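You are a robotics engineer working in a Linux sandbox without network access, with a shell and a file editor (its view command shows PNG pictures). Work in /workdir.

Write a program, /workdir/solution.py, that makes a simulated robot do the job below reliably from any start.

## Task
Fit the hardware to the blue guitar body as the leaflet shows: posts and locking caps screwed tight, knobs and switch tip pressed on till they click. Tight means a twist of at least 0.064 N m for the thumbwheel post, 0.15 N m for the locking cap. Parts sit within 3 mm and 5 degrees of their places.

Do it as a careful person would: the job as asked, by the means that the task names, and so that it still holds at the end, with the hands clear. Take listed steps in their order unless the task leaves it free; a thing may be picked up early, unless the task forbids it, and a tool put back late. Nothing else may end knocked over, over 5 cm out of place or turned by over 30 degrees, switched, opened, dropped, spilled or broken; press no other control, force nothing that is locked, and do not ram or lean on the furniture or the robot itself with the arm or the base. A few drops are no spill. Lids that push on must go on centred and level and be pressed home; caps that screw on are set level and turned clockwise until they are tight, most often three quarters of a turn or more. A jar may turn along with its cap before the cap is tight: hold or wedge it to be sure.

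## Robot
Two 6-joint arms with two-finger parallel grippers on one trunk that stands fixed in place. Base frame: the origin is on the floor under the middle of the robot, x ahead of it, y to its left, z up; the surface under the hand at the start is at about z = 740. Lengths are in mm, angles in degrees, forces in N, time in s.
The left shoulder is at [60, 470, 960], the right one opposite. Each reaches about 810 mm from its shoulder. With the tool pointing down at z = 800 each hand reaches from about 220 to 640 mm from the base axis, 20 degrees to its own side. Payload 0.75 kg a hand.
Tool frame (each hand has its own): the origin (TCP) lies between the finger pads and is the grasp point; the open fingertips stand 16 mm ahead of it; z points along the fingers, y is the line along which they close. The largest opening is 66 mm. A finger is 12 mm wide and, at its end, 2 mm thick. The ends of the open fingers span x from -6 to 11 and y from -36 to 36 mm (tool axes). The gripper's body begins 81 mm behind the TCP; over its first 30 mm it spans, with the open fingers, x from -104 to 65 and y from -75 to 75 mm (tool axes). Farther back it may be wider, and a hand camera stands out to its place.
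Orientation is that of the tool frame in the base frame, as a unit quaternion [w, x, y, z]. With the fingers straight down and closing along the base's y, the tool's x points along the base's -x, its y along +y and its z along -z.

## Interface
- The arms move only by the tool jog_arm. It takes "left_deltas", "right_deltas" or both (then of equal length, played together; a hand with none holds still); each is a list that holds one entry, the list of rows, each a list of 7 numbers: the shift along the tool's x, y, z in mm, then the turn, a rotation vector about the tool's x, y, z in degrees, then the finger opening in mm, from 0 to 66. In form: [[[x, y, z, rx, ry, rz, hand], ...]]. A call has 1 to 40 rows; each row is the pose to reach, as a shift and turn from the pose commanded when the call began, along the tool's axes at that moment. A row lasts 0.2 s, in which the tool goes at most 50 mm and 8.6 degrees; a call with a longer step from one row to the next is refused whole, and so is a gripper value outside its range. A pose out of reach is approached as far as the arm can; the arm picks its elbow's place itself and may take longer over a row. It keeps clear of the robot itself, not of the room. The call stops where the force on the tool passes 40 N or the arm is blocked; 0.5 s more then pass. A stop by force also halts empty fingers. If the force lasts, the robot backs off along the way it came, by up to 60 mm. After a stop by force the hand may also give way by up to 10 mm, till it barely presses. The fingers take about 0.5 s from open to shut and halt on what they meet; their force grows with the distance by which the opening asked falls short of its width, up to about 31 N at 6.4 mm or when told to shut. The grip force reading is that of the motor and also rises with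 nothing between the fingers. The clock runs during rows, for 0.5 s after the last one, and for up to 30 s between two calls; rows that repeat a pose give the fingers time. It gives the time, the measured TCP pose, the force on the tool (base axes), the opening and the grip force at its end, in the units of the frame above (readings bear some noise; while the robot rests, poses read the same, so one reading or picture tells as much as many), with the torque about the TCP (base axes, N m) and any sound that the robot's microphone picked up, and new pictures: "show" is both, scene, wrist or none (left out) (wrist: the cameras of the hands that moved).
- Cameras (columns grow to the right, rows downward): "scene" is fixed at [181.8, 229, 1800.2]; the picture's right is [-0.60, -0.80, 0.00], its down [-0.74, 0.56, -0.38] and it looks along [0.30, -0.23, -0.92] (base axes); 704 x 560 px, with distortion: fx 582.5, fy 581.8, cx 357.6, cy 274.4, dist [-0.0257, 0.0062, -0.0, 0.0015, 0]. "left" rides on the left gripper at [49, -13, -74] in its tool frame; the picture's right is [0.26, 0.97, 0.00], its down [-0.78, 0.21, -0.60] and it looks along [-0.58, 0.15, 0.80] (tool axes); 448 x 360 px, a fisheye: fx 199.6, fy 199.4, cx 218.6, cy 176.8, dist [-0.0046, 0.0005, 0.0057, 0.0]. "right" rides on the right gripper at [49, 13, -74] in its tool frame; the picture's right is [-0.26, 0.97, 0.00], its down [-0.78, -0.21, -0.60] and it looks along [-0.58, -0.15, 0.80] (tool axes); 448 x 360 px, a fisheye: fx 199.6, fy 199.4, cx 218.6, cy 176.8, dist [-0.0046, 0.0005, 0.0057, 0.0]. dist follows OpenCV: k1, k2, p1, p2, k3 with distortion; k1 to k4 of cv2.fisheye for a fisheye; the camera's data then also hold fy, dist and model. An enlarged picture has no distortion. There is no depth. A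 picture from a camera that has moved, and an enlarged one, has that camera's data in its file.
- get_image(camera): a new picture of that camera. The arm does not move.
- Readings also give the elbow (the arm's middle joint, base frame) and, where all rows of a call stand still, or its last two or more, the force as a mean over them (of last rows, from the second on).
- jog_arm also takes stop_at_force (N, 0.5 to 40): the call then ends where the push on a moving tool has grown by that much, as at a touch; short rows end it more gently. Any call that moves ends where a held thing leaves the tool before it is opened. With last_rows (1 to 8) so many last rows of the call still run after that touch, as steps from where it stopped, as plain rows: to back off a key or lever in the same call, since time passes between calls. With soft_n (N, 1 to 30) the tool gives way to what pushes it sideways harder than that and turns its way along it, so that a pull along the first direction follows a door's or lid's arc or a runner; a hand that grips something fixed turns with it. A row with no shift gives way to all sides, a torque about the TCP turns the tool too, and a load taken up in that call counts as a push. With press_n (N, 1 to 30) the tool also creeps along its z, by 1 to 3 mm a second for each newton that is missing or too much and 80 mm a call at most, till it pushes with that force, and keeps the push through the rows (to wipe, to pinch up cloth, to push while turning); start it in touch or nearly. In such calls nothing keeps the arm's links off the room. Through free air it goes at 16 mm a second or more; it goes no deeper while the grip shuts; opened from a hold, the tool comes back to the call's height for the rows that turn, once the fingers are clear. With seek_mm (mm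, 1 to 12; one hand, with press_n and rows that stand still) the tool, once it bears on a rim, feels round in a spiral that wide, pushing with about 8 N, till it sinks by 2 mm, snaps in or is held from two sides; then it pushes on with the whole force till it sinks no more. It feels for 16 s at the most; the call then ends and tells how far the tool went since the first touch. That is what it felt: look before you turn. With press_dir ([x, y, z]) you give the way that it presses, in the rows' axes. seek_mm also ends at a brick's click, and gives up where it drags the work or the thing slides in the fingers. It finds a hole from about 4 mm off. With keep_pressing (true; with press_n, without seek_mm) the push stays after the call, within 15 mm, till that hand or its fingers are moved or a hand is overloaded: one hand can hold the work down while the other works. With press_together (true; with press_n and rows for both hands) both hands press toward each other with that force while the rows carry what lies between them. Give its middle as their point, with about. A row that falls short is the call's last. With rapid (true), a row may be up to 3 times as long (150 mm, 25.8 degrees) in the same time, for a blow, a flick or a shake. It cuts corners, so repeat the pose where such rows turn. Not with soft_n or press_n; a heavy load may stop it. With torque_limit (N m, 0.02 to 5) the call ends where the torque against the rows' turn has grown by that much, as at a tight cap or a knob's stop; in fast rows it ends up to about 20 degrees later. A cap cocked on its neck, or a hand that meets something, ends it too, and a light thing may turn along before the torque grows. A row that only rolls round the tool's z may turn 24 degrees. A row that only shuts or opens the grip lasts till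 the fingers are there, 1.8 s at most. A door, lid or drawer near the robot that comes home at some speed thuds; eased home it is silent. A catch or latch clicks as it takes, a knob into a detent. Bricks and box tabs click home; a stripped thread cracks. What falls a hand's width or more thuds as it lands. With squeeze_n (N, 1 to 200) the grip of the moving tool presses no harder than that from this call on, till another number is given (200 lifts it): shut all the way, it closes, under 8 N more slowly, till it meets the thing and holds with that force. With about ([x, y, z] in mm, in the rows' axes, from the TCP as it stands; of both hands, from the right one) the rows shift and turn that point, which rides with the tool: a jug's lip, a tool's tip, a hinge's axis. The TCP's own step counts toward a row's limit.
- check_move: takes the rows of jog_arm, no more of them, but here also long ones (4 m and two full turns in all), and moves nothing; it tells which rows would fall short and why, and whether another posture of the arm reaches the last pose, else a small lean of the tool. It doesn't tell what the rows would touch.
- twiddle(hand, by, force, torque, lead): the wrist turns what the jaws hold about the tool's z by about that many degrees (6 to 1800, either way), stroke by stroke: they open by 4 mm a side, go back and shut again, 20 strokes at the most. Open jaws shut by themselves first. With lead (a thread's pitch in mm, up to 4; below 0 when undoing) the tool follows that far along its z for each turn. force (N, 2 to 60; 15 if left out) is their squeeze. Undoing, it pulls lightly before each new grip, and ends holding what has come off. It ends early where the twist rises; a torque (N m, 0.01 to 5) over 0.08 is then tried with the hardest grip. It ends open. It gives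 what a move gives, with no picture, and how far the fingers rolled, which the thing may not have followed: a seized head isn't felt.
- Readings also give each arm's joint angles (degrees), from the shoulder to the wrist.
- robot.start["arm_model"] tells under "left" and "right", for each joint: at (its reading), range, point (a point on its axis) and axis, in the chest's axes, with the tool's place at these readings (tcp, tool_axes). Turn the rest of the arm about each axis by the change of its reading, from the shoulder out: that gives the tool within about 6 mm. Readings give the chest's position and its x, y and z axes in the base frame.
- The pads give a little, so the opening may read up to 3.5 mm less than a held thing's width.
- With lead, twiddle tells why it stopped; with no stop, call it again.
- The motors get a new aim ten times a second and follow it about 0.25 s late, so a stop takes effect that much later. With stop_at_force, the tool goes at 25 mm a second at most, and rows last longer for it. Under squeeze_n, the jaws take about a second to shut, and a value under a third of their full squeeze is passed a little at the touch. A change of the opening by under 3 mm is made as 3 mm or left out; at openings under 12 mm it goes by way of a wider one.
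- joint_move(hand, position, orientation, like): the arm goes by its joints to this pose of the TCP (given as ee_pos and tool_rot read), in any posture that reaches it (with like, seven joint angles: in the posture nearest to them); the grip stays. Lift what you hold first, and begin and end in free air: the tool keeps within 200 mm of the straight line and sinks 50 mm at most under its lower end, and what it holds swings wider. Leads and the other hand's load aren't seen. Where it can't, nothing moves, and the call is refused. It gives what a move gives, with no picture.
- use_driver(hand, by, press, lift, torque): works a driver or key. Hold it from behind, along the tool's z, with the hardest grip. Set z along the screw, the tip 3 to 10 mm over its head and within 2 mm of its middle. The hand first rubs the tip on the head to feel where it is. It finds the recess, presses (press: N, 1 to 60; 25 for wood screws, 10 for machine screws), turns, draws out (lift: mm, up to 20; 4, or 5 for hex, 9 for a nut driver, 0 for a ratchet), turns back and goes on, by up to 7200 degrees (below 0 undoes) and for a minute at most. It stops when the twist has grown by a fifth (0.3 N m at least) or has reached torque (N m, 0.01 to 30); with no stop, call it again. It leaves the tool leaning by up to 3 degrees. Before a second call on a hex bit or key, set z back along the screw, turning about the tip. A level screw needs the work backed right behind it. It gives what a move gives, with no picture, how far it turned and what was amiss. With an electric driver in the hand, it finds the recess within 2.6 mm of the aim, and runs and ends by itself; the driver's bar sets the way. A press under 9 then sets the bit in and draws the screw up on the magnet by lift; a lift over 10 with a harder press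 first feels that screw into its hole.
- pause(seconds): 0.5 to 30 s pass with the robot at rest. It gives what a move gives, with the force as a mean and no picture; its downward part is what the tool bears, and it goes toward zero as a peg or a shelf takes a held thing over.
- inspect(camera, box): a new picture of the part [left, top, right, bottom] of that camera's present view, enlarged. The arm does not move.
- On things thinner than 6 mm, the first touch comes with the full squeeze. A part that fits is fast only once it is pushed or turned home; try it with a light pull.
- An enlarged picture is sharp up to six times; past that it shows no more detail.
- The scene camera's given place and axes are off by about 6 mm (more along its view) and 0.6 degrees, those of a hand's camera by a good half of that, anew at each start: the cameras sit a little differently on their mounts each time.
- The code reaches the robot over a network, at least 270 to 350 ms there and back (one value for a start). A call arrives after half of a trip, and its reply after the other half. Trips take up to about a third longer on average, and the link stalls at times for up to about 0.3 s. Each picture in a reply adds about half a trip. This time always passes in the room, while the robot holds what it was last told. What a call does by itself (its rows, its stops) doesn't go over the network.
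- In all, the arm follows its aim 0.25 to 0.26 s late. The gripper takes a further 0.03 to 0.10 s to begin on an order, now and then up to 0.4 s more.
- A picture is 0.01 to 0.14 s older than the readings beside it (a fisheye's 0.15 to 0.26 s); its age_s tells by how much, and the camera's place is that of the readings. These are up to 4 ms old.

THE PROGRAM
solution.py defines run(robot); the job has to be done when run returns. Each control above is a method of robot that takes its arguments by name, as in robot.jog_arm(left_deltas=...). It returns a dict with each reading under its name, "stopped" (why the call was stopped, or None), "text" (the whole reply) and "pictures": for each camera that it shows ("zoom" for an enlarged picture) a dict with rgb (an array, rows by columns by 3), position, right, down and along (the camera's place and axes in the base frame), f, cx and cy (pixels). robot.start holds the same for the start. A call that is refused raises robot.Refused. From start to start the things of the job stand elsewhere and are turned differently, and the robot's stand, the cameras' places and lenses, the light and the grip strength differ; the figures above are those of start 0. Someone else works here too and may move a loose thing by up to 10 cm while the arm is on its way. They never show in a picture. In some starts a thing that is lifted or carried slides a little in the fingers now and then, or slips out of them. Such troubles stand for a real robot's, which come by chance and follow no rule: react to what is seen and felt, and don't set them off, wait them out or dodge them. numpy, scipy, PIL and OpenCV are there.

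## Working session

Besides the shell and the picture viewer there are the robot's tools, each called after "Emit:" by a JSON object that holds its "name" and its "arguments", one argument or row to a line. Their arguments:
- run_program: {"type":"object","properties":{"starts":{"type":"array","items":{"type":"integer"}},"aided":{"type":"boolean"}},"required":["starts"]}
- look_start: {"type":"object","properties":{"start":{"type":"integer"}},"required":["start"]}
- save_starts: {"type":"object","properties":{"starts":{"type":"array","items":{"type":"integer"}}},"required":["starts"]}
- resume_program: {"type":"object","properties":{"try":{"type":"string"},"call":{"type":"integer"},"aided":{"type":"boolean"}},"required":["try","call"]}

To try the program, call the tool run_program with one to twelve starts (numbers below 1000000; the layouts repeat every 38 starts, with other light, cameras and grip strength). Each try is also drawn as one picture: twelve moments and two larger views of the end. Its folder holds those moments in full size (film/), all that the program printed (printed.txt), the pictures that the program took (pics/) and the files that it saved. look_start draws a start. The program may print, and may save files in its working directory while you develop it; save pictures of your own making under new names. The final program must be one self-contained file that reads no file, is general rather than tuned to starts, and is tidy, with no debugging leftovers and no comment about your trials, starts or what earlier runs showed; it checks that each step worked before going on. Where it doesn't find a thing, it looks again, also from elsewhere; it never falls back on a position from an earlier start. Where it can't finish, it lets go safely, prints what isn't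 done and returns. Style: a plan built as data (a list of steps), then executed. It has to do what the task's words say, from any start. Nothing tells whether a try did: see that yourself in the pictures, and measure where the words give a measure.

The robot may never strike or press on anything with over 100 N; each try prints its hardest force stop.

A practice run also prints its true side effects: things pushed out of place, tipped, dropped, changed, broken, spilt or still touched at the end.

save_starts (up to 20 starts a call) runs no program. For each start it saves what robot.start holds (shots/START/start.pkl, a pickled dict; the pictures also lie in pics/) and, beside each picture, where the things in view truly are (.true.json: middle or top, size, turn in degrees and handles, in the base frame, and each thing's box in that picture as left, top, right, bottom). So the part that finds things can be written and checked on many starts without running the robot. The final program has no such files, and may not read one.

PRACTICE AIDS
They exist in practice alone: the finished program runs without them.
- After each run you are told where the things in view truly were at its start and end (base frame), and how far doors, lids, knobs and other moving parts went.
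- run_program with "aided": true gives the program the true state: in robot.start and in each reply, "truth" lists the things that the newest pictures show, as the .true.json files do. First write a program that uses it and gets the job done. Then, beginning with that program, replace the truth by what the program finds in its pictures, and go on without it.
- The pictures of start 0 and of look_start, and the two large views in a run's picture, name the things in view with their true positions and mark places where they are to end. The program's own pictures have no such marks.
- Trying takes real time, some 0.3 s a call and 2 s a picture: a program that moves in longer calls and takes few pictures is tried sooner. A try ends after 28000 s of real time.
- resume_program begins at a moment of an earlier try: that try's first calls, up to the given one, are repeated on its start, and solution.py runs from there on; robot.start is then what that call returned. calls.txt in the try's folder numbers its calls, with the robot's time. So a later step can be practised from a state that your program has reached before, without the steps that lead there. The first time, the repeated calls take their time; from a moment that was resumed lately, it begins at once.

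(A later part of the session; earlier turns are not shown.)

```bash
cd /workdir && cat lg.py build.py && python3 lg.py 'TURN|SOUND' 011_start{6,4,5,18} | cut -c1-220 | head -250
```

```text
import sys,re
for run in sys.argv[2:]:
    print('==',run)
    for l in open(f'/workdir/runs/{run}/dev.txt'):
        if re.search(sys.argv[1],l): print(re.sub(r'\[ ','[',re.sub(r' +',' ',l.rstrip()))[:200].replace('thumbwheel ','').replace('locking ',''))
import sys,glob
t=''.join(open(f).read() for f in sorted(glob.glob('/workdir/s/*.py')))
for a in sys.argv[1:]: t+='\n\n'+open(f'/workdir/exp/{a}.py').read()
open('/workdir/solution.py','w').write(t); compile(t,'solution.py','exec'); print(len(t.splitlines()),'lines')
== 011_start6
[176 360] SOUND heard: snap
[211 432] TURN 0 +110 lim 0.03 sq 10 ok T [-0.02, -0.04, 0.03] w 21.1 9.0
[214 446] TURN 110 +109 lim 0.05 sq 10 ok T [-0.11, 0.13, -0.06] w 21.1 8.1
[218 460] TURN 219 +110 lim 0.08 sq 10 ok T [-0.13, 0.11, -0.07] w 21.1 8.7
[220 471] TURN 330 +111 lim 0.11 sq 10 ok T [-0.06, 0.1, -0.01] w 21.1 8.7
[223 484] TURN 440 +110 lim 0.15 sq 10 ok T [0.1, -0.09, 0.01] w 21.1 8.6
[226 496] TURN 550 +111 lim 0.11 sq 10 ok T [0.05, -0.08, 0.07] w 21.1 8.6
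[229 509] TURN 661 +111 lim 0.08 sq 10 ok T [0.0, -0.06, 0.01] w 20.8 9.5
[231 520] TURN 772 +110 lim 0.15 sq 10 ok T [0.06, -0.15, 0.04] w 21.1 8.6
[234 532] TURN 882 +110 lim 0.20 sq 10 ok T [-0.05, 0.07, 0.01] w 21.1 7.9
[237 545] TURN 992 +110 lim 0.15 sq 10 ok T [0.03, -0.12, -0.03] w 20.8 9.7
[239 557] TURN 1102 +110 lim 0.11 sq 10 ok T [0.07, -0.14, 0.08] w 21.1 8.2
[242 570] TURN 1212 +110 lim 0.08 sq 10 ok T [-0.04, -0.03, -0.04] w 21.1 8.8
[245 581] TURN 1322 +110 lim 0.15 sq 10 ok T [-0.03, 0.09, -0.05] w 21.1 9.2 [([585.0, -112.0, 797.0], 0, -77.0)]
[249 595] TURN 1433 +110 lim 0.20 sq 10 ok T [0.03, -0.12, 0.11] w 21.1 9.1 [([585.0, -112.0, 797.0], 0, 174.0)]
[253 610] TURN 1542 +110 lim 0.15 sq 10 ok T [-0.18, 0.07, -0.07] w 20.8 8.5 [([585.0, -112.0, 797.0], 0, 164.0)]
[256 621] TURN 1652 +39 lim 0.05 sq 10 ok T [-0.09, 0.03, 0.03] w 21.1 8.9 [([585.0, -112.0, 797.0], 0, 164.0)]
[260 629] TURN 1652 +7 lim 0.08 sq 10 STOP T [0.02, -0.09, -0.03] w 21.1 10.0 [([585.0, -112.0, 797.0], 0, 164.0)]
[264 640] TURN 1652 +40 lim 0.11 sq 10 ok T [0.04, -0.01, 0.08] w 21.1 9.4 [([585.0, -112.0, 797.0], 0, 164.0)]
[268 648] TURN 1652 +4 lim 0.08 sq 16 STOP T [0.03, 0.06, 0.0] w 20.8 16.4 [([585.0, -112.0, 797.0], 0, 164.0)]
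[274 661] TURN 1652 +38 lim 0.12 sq 16 ok T [-0.09, 0.11, 0.06] w 20.8 15.1 [([585.0, -112.0, 797.0], 0, 164.0)]
[277 669] TURN 1652 +40 lim 0.16 sq 16 ok T [-0.26, 0.05, 0.02] w 20.8 14.5 [([585.0, -112.0, 797.0], 0, 164.0)]
[281 676] TURN 1652 +6 lim 0.12 sq 200 STOP T [-0.12, 0.03, 0.0] w 20.5 33.0 [([585.0, -112.0, 797.0], 0, 164.0)]
[285 683] TURN 1652 +7 lim 0.16 sq 200 STOP T [-0.09, 0.02, 0.04] w 20.5 33.2 [([584.0, -112.0, 797.0], 0, 164.0)]
[289 689] TURN 1652 +6 lim 0.20 sq 200 STOP T [0.0, 0.06, 0.05] w 20.5 33.2 [([584.0, -112.0, 797.0], 0, 164.0)]
[293 696] TURN 1652 +8 lim 0.24 sq 200 STOP T [-0.13, -0.02, 0.0] w 20.5 33.1 [([584.0, -112.0, 797.0], 0, 164.0)]
[297 703] TURN 1652 +8 lim 0.28 sq 200 STOP T [0.05, 0.06, 0.01] w 20.5 32.8 [([584.0, -112.0, 797.0], 0, 164.0)]
[300 711] TURN 1652 +39 lim 0.34 sq 200 ok T [0.02, 0.19, 0.22] w 20.5 32.4 [([585.0, -112.0, 797.0], 0, 164.0)]
[303 720] TURN 1652 +39 lim 0.42 sq 200 ok T [0.08, 0.12, 0.19] w 20.5 33.1 [([584.0, -112.0, 797.0], 0, 164.0)]
[308 734] TURN 1652 +39 lim 0.55 sq 200 ok T [0.07, -0.02, 0.16] w 20.5 32.9 [([585.0, -112.0, 797.0], 0, 164.0)]
== 011_start4
[204 412] TURN 0 +20 lim 0.03 sq 10 ok T [-0.08, 0.08, -0.01] w 21.1 8.7
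[210 426] TURN 20 +21 lim 0.05 sq 10 ok T [-0.05, 0.07, -0.05] w 21.1 7.9
[212 433] TURN 41 +20 lim 0.08 sq 10 ok T [0.01, -0.03, -0.02] w 21.1 8.2
[217 444] TURN 61 +20 lim 0.11 sq 10 ok T [-0.06, 0.11, 0.0] w 21.1 8.2
[220 451] TURN 81 +20 lim 0.15 sq 10 ok T [0.05, -0.01, 0.04] w 21.1 8.6
[222 457] TURN 101 +20 lim 0.11 sq 10 ok T [0.05, 0.0, 0.01] w 21.1 8.4
[225 465] TURN 122 +20 lim 0.08 sq 10 ok T [0.07, -0.11, 0.02] w 21.1 8.7
[228 472] TURN 141 +20 lim 0.15 sq 10 ok T [-0.08, 0.05, -0.07] w 21.1 9.1
[234 486] TURN 161 +20 lim 0.20 sq 10 ok T [-0.03, 0.14, -0.03] w 21.1 8.5
[236 492] TURN 182 +20 lim 0.15 sq 10 ok T [0.01, 0.03, 0.03] w 21.1 8.2
[238 498] TURN 201 +20 lim 0.11 sq 10 ok T [-0.15, 0.13, -0.05] w 21.1 9.4
[241 506] TURN 221 +20 lim 0.08 sq 10 ok T [-0.13, 0.07, -0.02] w 21.1 8.7
[244 515] TURN 241 +20 lim 0.15 sq 10 ok T [0.01, 0.01, 0.02] w 21.1 8.8
[246 521] TURN 262 +20 lim 0.20 sq 10 ok T [0.19, -0.15, 0.02] w 21.1 9.1
[250 530] TURN 281 +20 lim 0.15 sq 10 ok T [0.2, -0.07, 0.05] w 21.1 8.8
[252 536] TURN 301 +20 lim 0.11 sq 10 ok T [0.21, -0.11, 0.05] w 21.1 9.2
[254 543] TURN 321 +20 lim 0.08 sq 10 ok T [0.19, -0.03, 0.04] w 21.1 8.4
[256 549] TURN 341 +20 lim 0.15 sq 10 ok T [-0.14, 0.03, -0.03] w 21.1 8.1
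[259 557] TURN 360 +20 lim 0.20 sq 10 ok T [0.02, 0.02, 0.02] w 21.1 8.7
[262 564] TURN 380 +21 lim 0.15 sq 10 ok T [0.17, -0.08, 0.03] w 21.1 8.4
[264 570] TURN 401 +20 lim 0.11 sq 10 ok T [-0.04, 0.06, 0.01] w 21.1 8.7
[266 576] TURN 421 +20 lim 0.08 sq 10 ok T [0.15, -0.08, 0.05] w 21.1 8.3
[268 582] TURN 441 +20 lim 0.15 sq 10 ok T [0.15, -0.03, 0.05] w 21.1 9.1
[270 588] TURN 461 +20 lim 0.20 sq 10 ok T [-0.1, 0.11, -0.07] w 21.1 8.5
[272 594] TURN 481 +20 lim 0.15 sq 10 ok T [0.13, -0.07, 0.05] w 21.1 8.1
[274 600] TURN 501 +20 lim 0.11 sq 10 ok T [0.15, -0.01, 0.04] w 21.1 8.0
[276 606] TURN 521 +20 lim 0.08 sq 10 ok T [0.11, -0.05, 0.02] w 21.1 8.1
[280 615] TURN 541 +20 lim 0.15 sq 10 ok T [0.13, -0.01, 0.07] w 21.1 8.1
[286 628] TURN 561 +20 lim 0.20 sq 10 ok T [0.1, -0.05, -0.01] w 21.1 8.3
[292 640] TURN 581 +20 lim 0.15 sq 10 ok T [0.2, -0.1, 0.05] w 21.1 8.7
[296 650] TURN 601 +20 lim 0.11 sq 10 ok T [-0.03, 0.15, 0.03] w 21.1 8.8
[298 656] TURN 621 +20 lim 0.08 sq 10 ok T [0.03, -0.07, 0.02] w 21.1 9.5
[300 662] TURN 641 +20 lim 0.15 sq 10 ok T [0.17, -0.12, 0.03] w 21.1 7.8
[302 667] TURN 661 +20 lim 0.20 sq 10 ok T [0.14, -0.03, 0.03] w 21.1 8.4
[305 676] TURN 681 +20 lim 0.15 sq 10 ok T [0.07, 0.04, -0.04] w 21.1 8.5
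[307 682] TURN 701 +20 lim 0.11 sq 10 ok T [0.2, -0.08, 0.06] w 21.1 9.1
[310 690] TURN 722 +20 lim 0.08 sq 10 ok T [-0.15, 0.03, -0.05] w 20.9 8.8
[312 696] TURN 741 +20 lim 0.15 sq 10 ok T [0.17, -0.08, -0.01] w 21.1 9.1
[315 703] TURN 761 +20 lim 0.20 sq 10 ok T [0.09, 0.07, 0.01] w 21.1 8.5
[317 708] TURN 781 +20 lim 0.15 sq 10 ok T [0.05, 0.07, 0.01] w 21.1 9.0
[319 715] TURN 802 +20 lim 0.11 sq 10 ok T [0.21, -0.11, 0.05] w 21.1 9.5
[321 721] TURN 821 +20 lim 0.08 sq 10 ok T [0.09, 0.01, -0.03] w 21.1 9.2
[324 729] TURN 842 +20 lim 0.15 sq 10 ok T [0.14, -0.12, 0.04] w 21.1 8.4
[328 738] TURN 861 +21 lim 0.20 sq 10 ok T [-0.05, -0.01, 0.02] w 21.1 8.1
[330 744] TURN 882 +20 lim 0.15 sq 10 ok T [-0.06, 0.02, -0.03] w 21.1 8.8
[332 750] TURN 902 +20 lim 0.11 sq 10 ok T [-0.02, 0.09, -0.01] w 21.1 8.1
[334 756] TURN 922 +20 lim 0.08 sq 10 ok T [0.17, -0.1, -0.04] w 21.1 8.6
[336 762] TURN 942 +20 lim 0.15 sq 10 ok T [0.1, -0.02, 0.02] w 21.1 9.1
[338 768] TURN 963 +20 lim 0.20 sq 10 ok T [-0.05, -0.02, -0.02] w 21.1 9.0
[340 774] TURN 982 +20 lim 0.15 sq 10 ok T [-0.03, 0.08, -0.02] w 21.1 8.3
[342 780] TURN 1002 +20 lim 0.11 sq 10 ok T [-0.04, 0.19, -0.03] w 21.1 8.9
[344 787] TURN 1023 +20 lim 0.08 sq 10 ok T [-0.06, 0.0, -0.03] w 21.1 7.7
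[346 793] TURN 1043 +20 lim 0.15 sq 10 ok T [0.13, -0.09, 0.02] w 21.1 9.4
[348 798] TURN 1063 +20 lim 0.20 sq 10 ok T [0.0, 0.02, -0.04] w 20.9 8.8
[353 811] TURN 1083 +20 lim 0.05 sq 10 ok T [0.03, -0.02, 0.05] w 20.9 9.1
[355 816] TURN 1083 +20 lim 0.08 sq 10 ok T [0.12, 0.01, -0.01] w 21.1 8.0
[357 822] TURN 1083 +20 lim 0.11 sq 10 ok T [0.11, -0.04, 0.03] w 21.1 8.4
[359 828] TURN 1083 +20 lim 0.08 sq 16 ok T [0.02, 0.01, 0.0] w 20.9 15.0
[362 837] TURN 1083 +21 lim 0.12 sq 16 ok T [-0.02, 0.02, -0.02] w 20.7 14.3
[364 843] TURN 1083 +20 lim 0.16 sq 16 ok T [0.11, -0.15, 0.01] w 20.7 13.9
[366 849] TURN 1083 +20 lim 0.12 sq 200 ok T [0.06, -0.08, 0.0] w 20.7 22.7
[368 854] TURN 1083 +20 lim 0.16 sq 200 ok T [0.1, -0.04, 0.03] w 20.5 23.2
[370 861] TURN 1083 +20 lim 0.20 sq 200 ok T [0.11, -0.05, 0.05] w 20.5 23.5
[372 866] TURN 1083 +20 lim 0.24 sq 200 ok T [0.02, 0.0, 0.01] w 20.5 23.1
[374 872] TURN 1083 +20 lim 0.28 sq 200 ok T [0.17, -0.14, 0.0] w 20.5 23.3
[378 882] TURN 1083 +20 lim 0.34 sq 200 ok T [-0.06, 0.07, -0.05] w 20.5 23.0
[381 890] TURN 1083 +21 lim 0.42 sq 200 ok T [0.2, -0.06, 0.09] w 20.5 22.6
[383 897] TURN 1083 +20 lim 0.55 sq 200 ok T [0.17, -0.22, 0.09] w 20.5 22.5
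== 011_start5
[135 326] TURN 0 +130 lim 0.03 sq 200 ok T [-0.09, 0.06, -0.01] w 18.7 23.3
[138 342] TURN 130 +130 lim 0.05 sq 200 ok T [-0.2, -0.14, 0.08] w 18.7 24.0
[142 359] TURN 259 +130 lim 0.08 sq 200 ok T [-0.11, 0.05, -0.02] w 18.7 24.4
[144 370] TURN 389 +130 lim 0.11 sq 200 ok T [0.11, 0.0, -0.04] w 18.7 24.0
[147 384] TURN 519 +130 lim 0.15 sq 200 ok T [-0.02, 0.18, -0.06] w 18.7 24.1
[149 397] TURN 649 +130 lim 0.11 sq 200 ok T [0.01, 0.07, 0.02] w 18.7 24.4
[153 413] TURN 779 +130 lim 0.08 sq 200 ok T [-0.15, -0.07, 0.07] w 18.7 24.1
[159 432] TURN 908 +129 lim 0.15 sq 200 ok T [0.03, 0.15, -0.02] w 18.7 24.1
[162 446] TURN 1038 +130 lim 0.20 sq 200 ok T [0.07, 0.09, 0.0] w 18.7 23.6
[165 459] TURN 1168 +129 lim 0.15 sq 200 ok T [0.18, 0.1, -0.04] w 18.7 23.5
[167 471] TURN 1297 +130 lim 0.11 sq 200 ok T [-0.19, -0.1, 0.05] w 18.7 23.7
[171 480] TURN 1427 +11 lim 0.08 sq 200 STOP T [0.11, 0.13, 0.08] w 18.7 23.9 [([535.0, 86.0, 814.0], 0, -163.0)]
[175 487] TURN 1438 +19 lim 0.15 sq 200 STOP T [0.11, 0.13, 0.1] w 18.7 23.8 [([535.0, 86.0, 814.0], 0, -171.0)]
[178 498] TURN 1456 +129 lim 0.20 sq 200 ok T [-0.08, -0.14, 0.12] w 18.7 23.9 [([535.0, 86.0, 814.0], 0, -174.0)]
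[183 509] TURN 1586 +1 lim 0.12 sq 200 STOP T [0.15, 0.1, 0.14] w 18.7 23.8 [([535.0, 86.0, 814.0], 0, -174.0)]
[187 519] TURN 1586 +39 lim 0.16 sq 200 ok T [-0.17, -0.12, -0.02] w 18.7 24.0 [([536.0, 86.0, 814.0], 0, -174.0)]
[194 534] TURN 1586 +39 lim 0.20 sq 200 ok T [0.02, -0.13, 0.05] w 18.7 23.7 [([536.0, 86.0, 814.0], 0, -175.0)]
[199 547] TURN 1586 +40 lim 0.24 sq 200 ok T [-0.05, -0.01, 0.02] w 18.7 23.7 [([536.0, 86.0, 814.0], 0, -175.0)]
[203 557] TURN 1586 +39 lim 0.28 sq 200 ok T [-0.18, 0.03, 0.02] w 18.7 24.5 [([536.0, 86.0, 814.0], 0, -176.0)]
[207 567] TURN 1586 +40 lim 0.34 sq 200 ok T [-0.07, 0.01, 0.01] w 18.7 23.5 [([536.0, 85.0, 814.0], 0, -176.0)]
[211 576] TURN 1586 +40 lim 0.42 sq 200 ok T [-0.08, -0.01, 0.05] w 18.7 24.0 [([536.0, 85.0, 814.0], 0, -176.0)]
[214 583] TURN 1586 +39 lim 0.55 sq 200 ok T [0.14, 0.07, 0.11] w 18.7 23.9 [([536.0, 86.0, 814.0], 0, -176.0)]
== 011_start18
[126 291] TURN 0 +76 lim 0.03 sq 200 ok T [-0.03, -0.13, 0.01] w 18.9 26.9
[128 300] TURN 76 +75 lim 0.05 sq 200 ok T [0.15, -0.13, 0.09] w 18.7 26.8
[130 310] TURN 151 +75 lim 0.08 sq 200 ok T [0.15, -0.13, 0.02] w 18.9 27.0
[134 322] TURN 225 +76 lim 0.11 sq 200 ok T [0.09, -0.17, 0.03] w 18.9 26.8
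[137 333] TURN 301 +75 lim 0.15 sq 200 ok T [0.15, -0.11, 0.1] w 18.7 27.0
[140 344] TURN 377 +75 lim 0.11 sq 200 ok T [0.02, -0.1, -0.04] w 18.9 27.5
[142 352] TURN 451 +75 lim 0.08 sq 200 ok T [-0.04, -0.09, 0.02] w 18.7 26.7
[145 363] TURN 526 +75 lim 0.15 sq 200 ok T [-0.14, 0.09, -0.06] w 18.7 26.7
[148 373] TURN 600 +75 lim 0.20 sq 200 ok T [0.1, -0.09, 0.07] w 18.9 27.0
[151 383] TURN 676 +75 lim 0.15 sq 200 ok T [0.01, 0.0, -0.04] w 18.7 27.1
[153 393] TURN 751 +75 lim 0.11 sq 200 ok T [0.05, -0.07, 0.05] w 18.9 26.9
[155 404] TURN 825 +75 lim 0.08 sq 200 ok T [-0.16, 0.12, -0.1] w 18.7 27.3
[157 414] TURN 900 +75 lim 0.15 sq 200 ok T [0.13, -0.12, 0.07] w 18.9 26.7
[159 422] TURN 975 +75 lim 0.20 sq 200 ok T [0.03, 0.01, -0.01] w 18.7 26.9
[161 432] TURN 1050 +75 lim 0.15 sq 200 ok T [-0.13, 0.09, -0.05] w 18.9 27.2
[163 441] TURN 1125 +75 lim 0.11 sq 200 ok T [-0.06, -0.07, -0.07] w 18.7 26.7
[166 451] TURN 1200 +75 lim 0.08 sq 200 ok T [0.13, -0.14, 0.09] w 18.9 26.7
[168 460] TURN 1276 +75 lim 0.15 sq 200 ok T [0.12, -0.15, 0.1] w 18.7 27.4
[171 468] TURN 1351 +75 lim 0.20 sq 200 ok T [0.07, -0.15, 0.04] w 18.9 26.9 [([484.0, 86.0, 814.0], 0, 125.0)]
[174 478] TURN 1426 +74 lim 0.15 sq 200 ok T [0.03, -0.15, 0.05] w 18.9 26.5 [([484.0, 86.0, 814.0], 0, 85.0)]
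[179 489] TURN 1500 +36 lim 0.11 sq 200 STOP T [0.2, -0.04, 0.06] w 18.7 26.7 [([484.0, 86.0, 814.0], 0, 84.0)]
[183 496] TURN 1537 +11 lim 0.08 sq 200 STOP T [-0.11, 0.09, 0.09] w 18.7 27.2 [([484.0, 86.0, 814.0], 0, 84.0)]
[186 505] TURN 1547 +75 lim 0.15 sq 200 ok T [-0.09, 0.07, -0.01] w 18.7 26.6 [([484.0, 86.0, 814.0], 0, 77.0)]
[190 517] TURN 1622 +40 lim 0.12 sq 200 ok T [-0.08, 0.21, -0.04] w 18.7 27.4 [([484.0, 86.0, 814.0], 0, 76.0)]
[193 527] TURN 1622 +40 lim 0.16 sq 200 ok T [0.02, -0.05, -0.02] w 18.7 26.5 [([484.0, 86.0, 814.0], 0, 75.0)]
[196 536] TURN 1622 +40 lim 0.20 sq 200 ok T [-0.05, -0.01, -0.06] w 18.7 27.2 [([484.0, 86.0, 814.0], 0, 75.0)]
[199 545] TURN 1622 +39 lim 0.24 sq 200 ok T [0.07, -0.22, -0.08] w 18.7 26.9 [([484.0, 86.0, 814.0], 0, 74.0)]
[206 560] TURN 1622 +40 lim 0.28 sq 200 ok T [0.12, -0.14, -0.03] w 18.7 27.1 [([484.0, 86.0, 814.0], 0, 74.0)]
[209 570] TURN 1622 +40 lim 0.34 sq 200 ok T [0.17, -0.13, 0.0] w 18.7 27.0 [([484.0, 86.0, 814.0], 0, 73.0)]
[212 578] TURN 1622 +40 lim 0.42 sq 200 ok T [-0.07, -0.01, -0.04] w 18.7 27.1 [([484.0, 86.0, 814.0], 0, 73.0)]
[215 586] TURN 1622 +40 lim 0.55 sq 200 ok T [-0.12, 0.07, 0.0] w 18.7 27.2 [([484.0, 86.0, 814.0], 0, 72.0)]
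```

```bash
cd /workdir && cat s/a_geometry.py s/b_shapes.py s/c_catalogue.py
```

```text
"""Fits the hardware to the guitar body.

All poses are 4 x 4 matrices in the guitar's frame: the origin is the middle of the
bridge pickup's cavity on the body's top, z points up and the neck lies toward -y.
Lengths are in mm, angles in degrees.
"""
import functools
import itertools
from collections import namedtuple

import cv2
import numpy as np
from scipy.optimize import least_squares
from scipy.spatial import ConvexHull
from scipy.spatial.transform import Rotation


class Trouble(Exception):
    """A step did not work out."""


# ------------------------------------------------------------------ geometry

X, Y, Z = np.eye(3)
norm = np.linalg.norm


def unit(v):
    return np.asarray(v, float) / (norm(v, axis=-1, keepdims=True) + 1e-12)


def turn(vector):
    """The rotation matrix of a rotation vector."""
    return cv2.Rodrigues(np.radians(np.asarray(vector, float)))[0]


def turn_of(matrix):
    """The rotation vector of a rotation or pose matrix."""
    return Rotation.from_matrix(matrix[:3, :3]).as_rotvec(degrees=True)


def pose(place=(0, 0, 0), rotation=np.eye(3)):
    matrix = np.eye(4)
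    matrix[:3, :3], matrix[:3, 3] = rotation, place
    return matrix


def inverse(matrix):
    return pose(-matrix[:3, :3].T @ matrix[:3, 3], matrix[:3, :3].T)


def apply(matrix, points):
    return np.asarray(points, float) @ matrix[:3, :3].T + matrix[:3, 3]


def moved(matrix, change):
    """A pose shifted by change[:3] and turned about its own origin by change[3:]."""
    return pose(matrix[:3, 3] + change[:3], turn(change[3:]) @ matrix[:3, :3])


def moved_about(matrix, point, change):
    """A pose turned about a point by change[3:], and shifted by change[:3]."""
    return moved(pose(point), change) @ pose(-point) @ matrix


def change_to(goal, matrix):
    """The change that moves a pose to the goal."""
    return np.r_[goal[:3, 3] - matrix[:3, 3], turn_of(goal[:3, :3] @ matrix[:3, :3].T)]


def raised(matrix, height):
    return pose(Z * height) @ matrix


def spread_about(pivot, place, deviations):
    """The covariance of a pose that may shift along, and turn about, the axes of a pivot."""
    lever = np.kron(np.eye(2), pivot[:3, :3])
    lever[:3, 3:] = np.radians(np.cross(pivot[:3, :3].T, place[:3, 3] - pivot[:3, 3])).T
    return lever @ np.diag(np.square(deviations)) @ lever.T


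def ball(point, radius):
    return point + radius * np.vstack([np.eye(3), -np.eye(3)])


def ramp(values, start, end):
    return np.clip((values - start) / (end - start), 0, 1)


def angle_between(a, b):
    return np.degrees(np.arccos(np.clip(unit(a) @ unit(b), -1, 1)))


def bearing(vector):
    return np.degrees(np.arctan2(vector[1], vector[0]))


# -------------------------------------------------------------------- shapes

def circle(radius, z, at=(0, 0), sides=32):
    angles = np.arange(sides) * 2 * np.pi / sides
    return np.c_[at[0] + radius * np.cos(angles), at[1] + radius * np.sin(angles), np.full(sides, float(z))]


def oblong(half_x, half_y, z, at=(0, 0), radius=0.0):
    """The outline of a level rectangle with rounded corners."""
    arc = np.radians(np.linspace(0, 90, 6 if radius else 1))
    points = [(sx * (half_x - radius) + radius * np.cos(a + k * np.pi / 2),
               sy * (half_y - radius) + radius * np.sin(a + k * np.pi / 2))
              for k, (sx, sy) in enumerate(((1, 1), (-1, 1), (-1, -1), (1, -1))) for a in arc]
    return np.c_[np.add(points, at), np.full(len(points), float(z))]


def lathe(*profile, at=(0, 0), sides=32):
    """A round solid, from pairs of radius and height."""
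    return np.vstack([circle(radius, z, at, sides) for radius, z in profile])


def block(half_x, half_y, bottom, top, at=(0, 0), radius=0.0):
    return np.vstack([oblong(half_x, half_y, z, at, radius) for z in (bottom, top)])


class Shape:
    """Convex solids, and closed outlines that face the way their points wind."""

    def __init__(self, solids, outlines=(), spacing=1.0):
        self.solids, self.outlines, self.planes, edges = [], outlines, [], []
        for points in solids:
            hull = ConvexHull(points)
            self.solids.append(points[hull.vertices])
            self.planes.append(np.unique(hull.equations.round(5) + 0.0, axis=0))
            normals = hull.equations[:, :3]
            for face, (corners, neighbours) in enumerate(zip(hull.simplices, hull.neighbors)):
                edges += [(*points[np.delete(corners, k)], normals[face], normals[other])
                          for k, other in enumerate(neighbours)
                          if other > face and normals[face] @ normals[other] < 0.99999]
        for points in outlines:
            following = np.roll(points, -1, axis=0)
            facing = unit(np.cross(points, following).sum(axis=0))
            edges += [(a, b, facing, facing) for a, b in zip(points, following)]
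        samples = []
        for a, b, left, right in edges:
            count = int(norm(b - a) / spacing + 0.999)
            samples += [(a + (b - a) * (k + 0.5) / count, (b - a) / count, left, right) for k in range(count)]
        self.points, self.steps, self.left, self.right = np.array(samples).transpose(1, 0, 2)
        self.sharp = (self.left * self.right).sum(axis=1) < np.cos(np.radians(35))
        self.sharp |= (self.left == self.right).all(axis=1)
        self.radius = norm(self.points, axis=1).max()

    def hides(self, points, eye, margin=-0.15):
        """Which of the points the solids, grown by the margin, hide from the eye."""
        hidden = np.zeros(len(points), bool)
        for planes in self.planes:
            outside = points @ planes[:, :3].T + planes[:, 3] - margin
            rate = (eye - points) @ planes[:, :3].T
            crossing = -outside / np.where(abs(rate) < 1e-9, 1e-9, rate)
            enter = np.where(rate < 0, crossing, 0).max(axis=1)
            leave = np.where(rate >= 0, crossing, 1).min(axis=1)
            hidden |= np.maximum(enter, 0) < np.minimum(leave, 1)
        return hidden

    def cast(self, eye, rays):
        """For each ray from the eye, the solid that it meets first (-1 for none) and the normal there."""
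        nearest, solids, normals = np.full(len(rays), np.inf), np.full(len(rays), -1), np.zeros_like(rays)
        for number, planes in enumerate(self.planes):
            rate = planes[:, :3] @ rays.T + 1e-12
            crossing = -(planes[:, :3] @ eye + planes[:, 3])[:, None] / rate
            entries, leave = np.where(rate < 0, crossing, 0), np.where(rate < 0, np.inf, crossing).min(axis=0)
            hit = np.flatnonzero(entries.max(axis=0) < np.minimum(leave, nearest))
            nearest[hit], solids[hit] = entries[:, hit].max(axis=0), number
            normals[hit] = planes[entries[:, hit].argmax(axis=0), :3]
        return solids, normals

    def visible_edges(self, eye):
        """The edge samples seen from the eye, and whether each lies on a silhouette."""
        sight = eye - self.points
        left, right = (sight * self.left).sum(axis=1) > 0, (sight * self.right).sum(axis=1) > 0
        seen = np.flatnonzero((left != right) | (self.sharp & left & right))
        if len(self.planes) > 1 or self.sharp.all():
            seen = seen[~self.hides(self.points[seen], eye)]
        return seen, (left != right)[seen]



def joined(*groups, spacing=1.0):
    """One shape made of copies of others. Each group is a shape, a height and its places."""
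    copies = [(shape, (*at, z)) for shape, z, places in groups for at in places]
    return Shape([solid + shift for shape, shift in copies for solid in shape.solids],
                 [outline + shift for shape, shift in copies for outline in shape.outlines], spacing)


# ----------------------------------------------------------------- catalogue

OUTLINE = np.array([
    (98.7, 177.8), (89.1, 183.2), (74.9, 189.2), (63.2, 192.7), (50.5, 195.3), (39.2, 196.8), (22.7, 197.6),
    (6.3, 197.1), (-4.2, 196.2), (-26.3, 192.0), (-66.3, 180.8), (-97.8, 173.1), (-105.5, 170.5), (-113.7, 166.3),
    (-121.0, 160.9), (-127.0, 154.7), (-133.2, 145.9), (-138.6, 133.8), (-142.1, 121.3), (-144.7, 109.4),
    (-146.6, 90.9), (-146.0, 73.8), (-144.9, 65.8), (-142.0, 51.5), (-136.0, 33.6), (-126.9, 16.0), (-112.5, -3.2),
    (-105.5, -14.8), (-99.8, -27.6), (-96.3, -40.2), (-95.3, -47.5), (-94.9, -56.9), (-96.1, -69.3), (-99.5, -81.8),
    (-108.5, -105.4), (-110.2, -113.8), (-111.6, -124.9), (-111.4, -137.4), (-109.4, -148.8), (-105.6, -157.3),
    (-100.6, -161.8), (-96.7, -163.1), (-91.1, -163.2), (-86.4, -162.0), (-81.3, -159.7), (-76.7, -156.2),
    (-72.5, -152.2), (-63.5, -138.5), (-59.0, -133.2), (-53.9, -130.4), (-48.6, -130.8), (-45.7, -132.5),
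    (-41.6, -136.2), (-39.2, -139.7), (-36.8, -144.4), (-34.2, -155.7), (-33.8, -170.5), (-33.1, -177.7),
    (-31.1, -183.6), (-27.8, -189.7), (-26.7, -183.3), (-27.1, -129.0), (-26.2, -125.4), (-24.2, -124.4),
    (-21.5, -124.2), (24.0, -124.2), (26.5, -125.5), (27.6, -128.0), (27.5, -180.8), (27.2, -185.8), (30.4, -186.8),
    (32.0, -184.6), (34.4, -179.9), (36.5, -164.8), (37.6, -161.1), (40.5, -158.4), (43.9, -158.1), (47.1, -159.3),
    (50.4, -160.9), (55.5, -166.9), (57.4, -170.8), (59.9, -177.1), (64.2, -195.8), (67.6, -201.7), (72.0, -206.2),
    (75.6, -207.9), (79.2, -208.9), (84.0, -209.0), (89.4, -208.0), (93.8, -206.0), (96.9, -203.8), (99.9, -200.7),
    (103.4, -196.5), (108.3, -184.2), (111.7, -169.1), (113.5, -151.7), (113.6, -133.3), (112.2, -116.4),
    (109.1, -98.9), (105.7, -86.9), (99.5, -69.7), (97.0, -60.1), (95.6, -48.7), (95.9, -37.9), (99.3, -24.5),
    (104.4, -12.7), (113.5, 2.2), (127.2, 20.8), (133.2, 32.2), (136.9, 41.0), (141.0, 53.4), (143.8, 65.3),
    (145.5, 77.7), (146.0, 92.3), (144.6, 106.5), (142.1, 118.7), (138.4, 130.7), (133.4, 142.4), (127.1, 152.7),
    (117.8, 163.4), (107.6, 172.0),])
MAT, TABLE = -44.0, -53.0
CAVITIES = [(0, 0), (0, -88)]
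BUSHINGS = [(43, 44), (-43, 44)]
STUDS = [(43, 92), (-43, 92)]
POTS = [(-92, 18), (-108, 72), (-92, 128)]
SWITCH = (78, -144)
POCKETS = (np.arange(6) - 2.5) * 10.5

BODY = Shape([], [np.c_[OUTLINE, np.zeros(len(OUTLINE))]] + [oblong(35.5, 19.5, 0, at) for at in CAVITIES], 4)
BODY_BLOCK = Shape([block(150, 200, MAT, -0.5)], spacing=100)
NECK_POCKET = block(28, 33, MAT, -16, (0, -157))
MAT_BOARD = block(169, 429, TABLE, MAT, (0, -4))
RACKS = [block(9, 84, MAT, -39.6, (-125, 321)), block(6, 40, MAT, -30, (-14.8, -283.6)),
         lathe((1.5, MAT), (1.5, -35.5), at=(-134.5, -257), sides=8)]
BUSHING = Shape([], [circle(6.5, 0.15), circle(2.7, 0.15)], 0.7)
STUD = Shape([lathe((7, 0), (7, 2)), lathe((2.8, 2), (2.8, 21.8), (2.2, 22.6))])
POT = Shape([lathe((2.9, 2.8), (2.9, 14.6), (2.2, 15.4))], spacing=0.7)
LEVER = Shape([lathe((16, 0), (16, 0.8)), lathe((6.9, 0.8), (6.9, 4.3)), lathe((1.7, 4.3), (1.7, 15))])
CAVITY = Shape([], [oblong(35.5, 19.5, 0)], 2)
LANDMARKS = joined((BODY, 0, [(0, 0)]), (BUSHING, 0, BUSHINGS), (STUD, 0, STUDS), (POT, 0, POTS), (LEVER, 0, [SWITCH]),
                   spacing=3)


GOLD, LIGHT, DARK, CHROME, PART = range(5)      # colour classes; PART is any of them


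class Kind:
    """A sort of part. Its origin is the middle of its underside, and x runs along it.

    paint: its colour, or pairs of a colour and a coarse convex piece.
    rests: the turns from upright in which it may be set down; odd_rests: others in which it may be found.
    grips: for each way to pinch it, the closing axis, the width, the faces' half length and heights,
        and how far off its middle they lie.
    """

    def __init__(self, name, solids, paint, rests, grips, outlines=(), odd_rests=()):
        self.name, self.grips = name, grips
        self.colours, self.pieces = zip(*paint) if isinstance(paint, list) else ((paint,) * len(solids), solids)
        self.corners = np.vstack(self.pieces)
        self.middle = Z * self.corners[:, 2].max() / 2
        self.radius = norm(self.corners - self.middle, axis=1).max()
        self.round = grips[0][2] == 0
        self.shape = Shape(solids, outlines, max(self.radius / 20, 0.5))
        self.screen = Shape(self.pieces, spacing=100)
        self.steady_rests = [turn(rest) for rest in rests]
        self.rests = self.steady_rests + [turn(rest) for rest in odd_rests]

    def resting(self, rest, heading, at, level):
        """Its pose when it lies on a level with its middle over a point."""
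        rotation = turn(Z * heading) @ rest
        return pose(np.r_[at[:2] - (rotation @ self.middle)[:2], level - (self.corners @ rotation[2]).min()], rotation)

    def headings(self, rest, step):
        """The headings, a step apart, at which it looks different."""
        standing = abs(rest[2, 2]) > 0.99
        return [0] if standing and self.round else np.arange(0, 180 if standing else 360, step)


def pickup(name, colour):
    bobbins = [block(35, 9.45, 23.3, 26.1, (0, y), 9.44) for y in (9.45, -9.45)]
    poles = [circle(2.35, 26.9, ((k - 2.5) * 10.1, y), 12) for k in range(6) for y in (9.45, -9.45)]
    body = block(34.2, 18.9, 0.9, 23.3, radius=7)
    return Kind(name, [block(35, 19, 0, 0.9), body, *bobbins],
                [(DARK, block(34.2, 18.9, 0, 23.3, radius=7)), (colour, block(35, 18.9, 23.3, 26.1, radius=9.4))],
                [0 * Y], [(Y, 38, 25, 14, 26, 0)], poles)


RING_BARS = [block(4.7, 23.5, 0, 7, (x, 0)) for x in (40.3, -40.3)] + [block(45, 2, 0, 7, (0, y)) for y in (21.5, -21.5)]
WHEEL = lathe((10.25, 9.8), (10.9, 10.8), (10.9, 14.9), (10.25, 15.9))
STEMS = [lathe((1.73, 0), (2.37, 0.8), (2.37, 9.8), sides=20), lathe((2, 15.9), (2, 25.9), (1.13, 27.05), sides=20)]

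BLACK_PICKUP, CREAM_PICKUP = pickup('black pickup', DARK), pickup('cream pickup', LIGHT)
RING = Kind('pickup ring', [block(45, 23.5, 0, 7, radius=3)], [(LIGHT, bar) for bar in RING_BARS],
            [0 * Y], [(Y, 47, 40, 0, 7, 0), (X, 9.4, 15, 0, 7, 40.3)], [oblong(35.6, 19.55, 7)])
POST = Kind('thumbwheel post', [WHEEL] + STEMS * 3,         # the stems count threefold: they tell its ends apart
            [(CHROME, lathe((radius, low), (radius, high), sides=sides))
             for radius, low, high, sides in ((2.3, 0, 9.8, 8), (11, 10.1, 15.6, 20), (2, 15.9, 27, 8))],
            [90 * Y, 47 * Y], [(Y, 22, 0, 10, 15.6, 0)], odd_rests=[131 * Y])
BRIDGE = Kind('bridge', [block(51, 7.9, 0, 5.7, radius=6.9), block(34.5, 8, 5.7, 11.8, radius=1)], CHROME,
              [0 * Y], [(Y, 16, 33, 0, 12, 0)],
              [oblong(4.25, 3.4, 11.8, (x, 0)) for x in POCKETS] + [circle(2.5, 5.7, (x, 0), 16) for x in (43, -43)])
SADDLE = Kind('saddle', [np.vstack([block(3.95, 3.2, 0, 11.3), oblong(3.85, 0.65, 13.9)])], GOLD,
              [0 * Y, 90 * X, 90 * Y], [(Y, 6.4, 4, 3, 11.3, 0), (X, 8, 3, 3, 12, 0)])
TAILPIECE = Kind('tailpiece', [block(53, 8.8, 0, 12.8, radius=7.9)], CHROME,
                 [0 * Y], [(Y, 17.6, 42, 0, 12, 0)], [circle(3.9, 12.8, (x, 0), 16) for x in (43, -43)])
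CAP = Kind('locking cap', [lathe((10.1, 0), (10.1, 10.6), (9, 11.9))], [(GOLD, lathe((10.1, 0), (10.1, 11.9), sides=20))],
           [0 * Y, 90 * Y], [(Y, 20, 0, 0, 10.5, 0)], [circle(3.3, 0, sides=16)[::-1]], odd_rests=[180 * Y])
KNOB = Kind('knob', [lathe((12.4, 0), (11.9, 15.5), (10.5, 17))],
            [(DARK, lathe((12.4, 0), (11.7, 16.8), sides=20)), (CHROME, lathe((8.1, 16.8), (8.1, 17), sides=12))],
            [0 * Y, 88 * Y], [(Y, 24.4, 0, 0, 15, 0)], [circle(8.1, 17.05), circle(4.2, 0, sides=16)[::-1]],
            odd_rests=[180 * Y])
TIP = Kind('switch tip', [lathe((4.1, 0), (5.05, 13.3), (4.1, 17.9))],
           [(GOLD, lathe((4.1, 0), (5.05, 13.3), (4.1, 17.9), sides=12))],
           [86 * Y, 0 * Y], [(Y, 10, 0, 5, 15, 0)], [circle(2.75, 0, sides=16)[::-1]], odd_rests=[180 * Y])
KINDS = [BLACK_PICKUP, CREAM_PICKUP, RING, POST, BRIDGE, SADDLE, TAILPIECE, CAP, KNOB, TIP]
```

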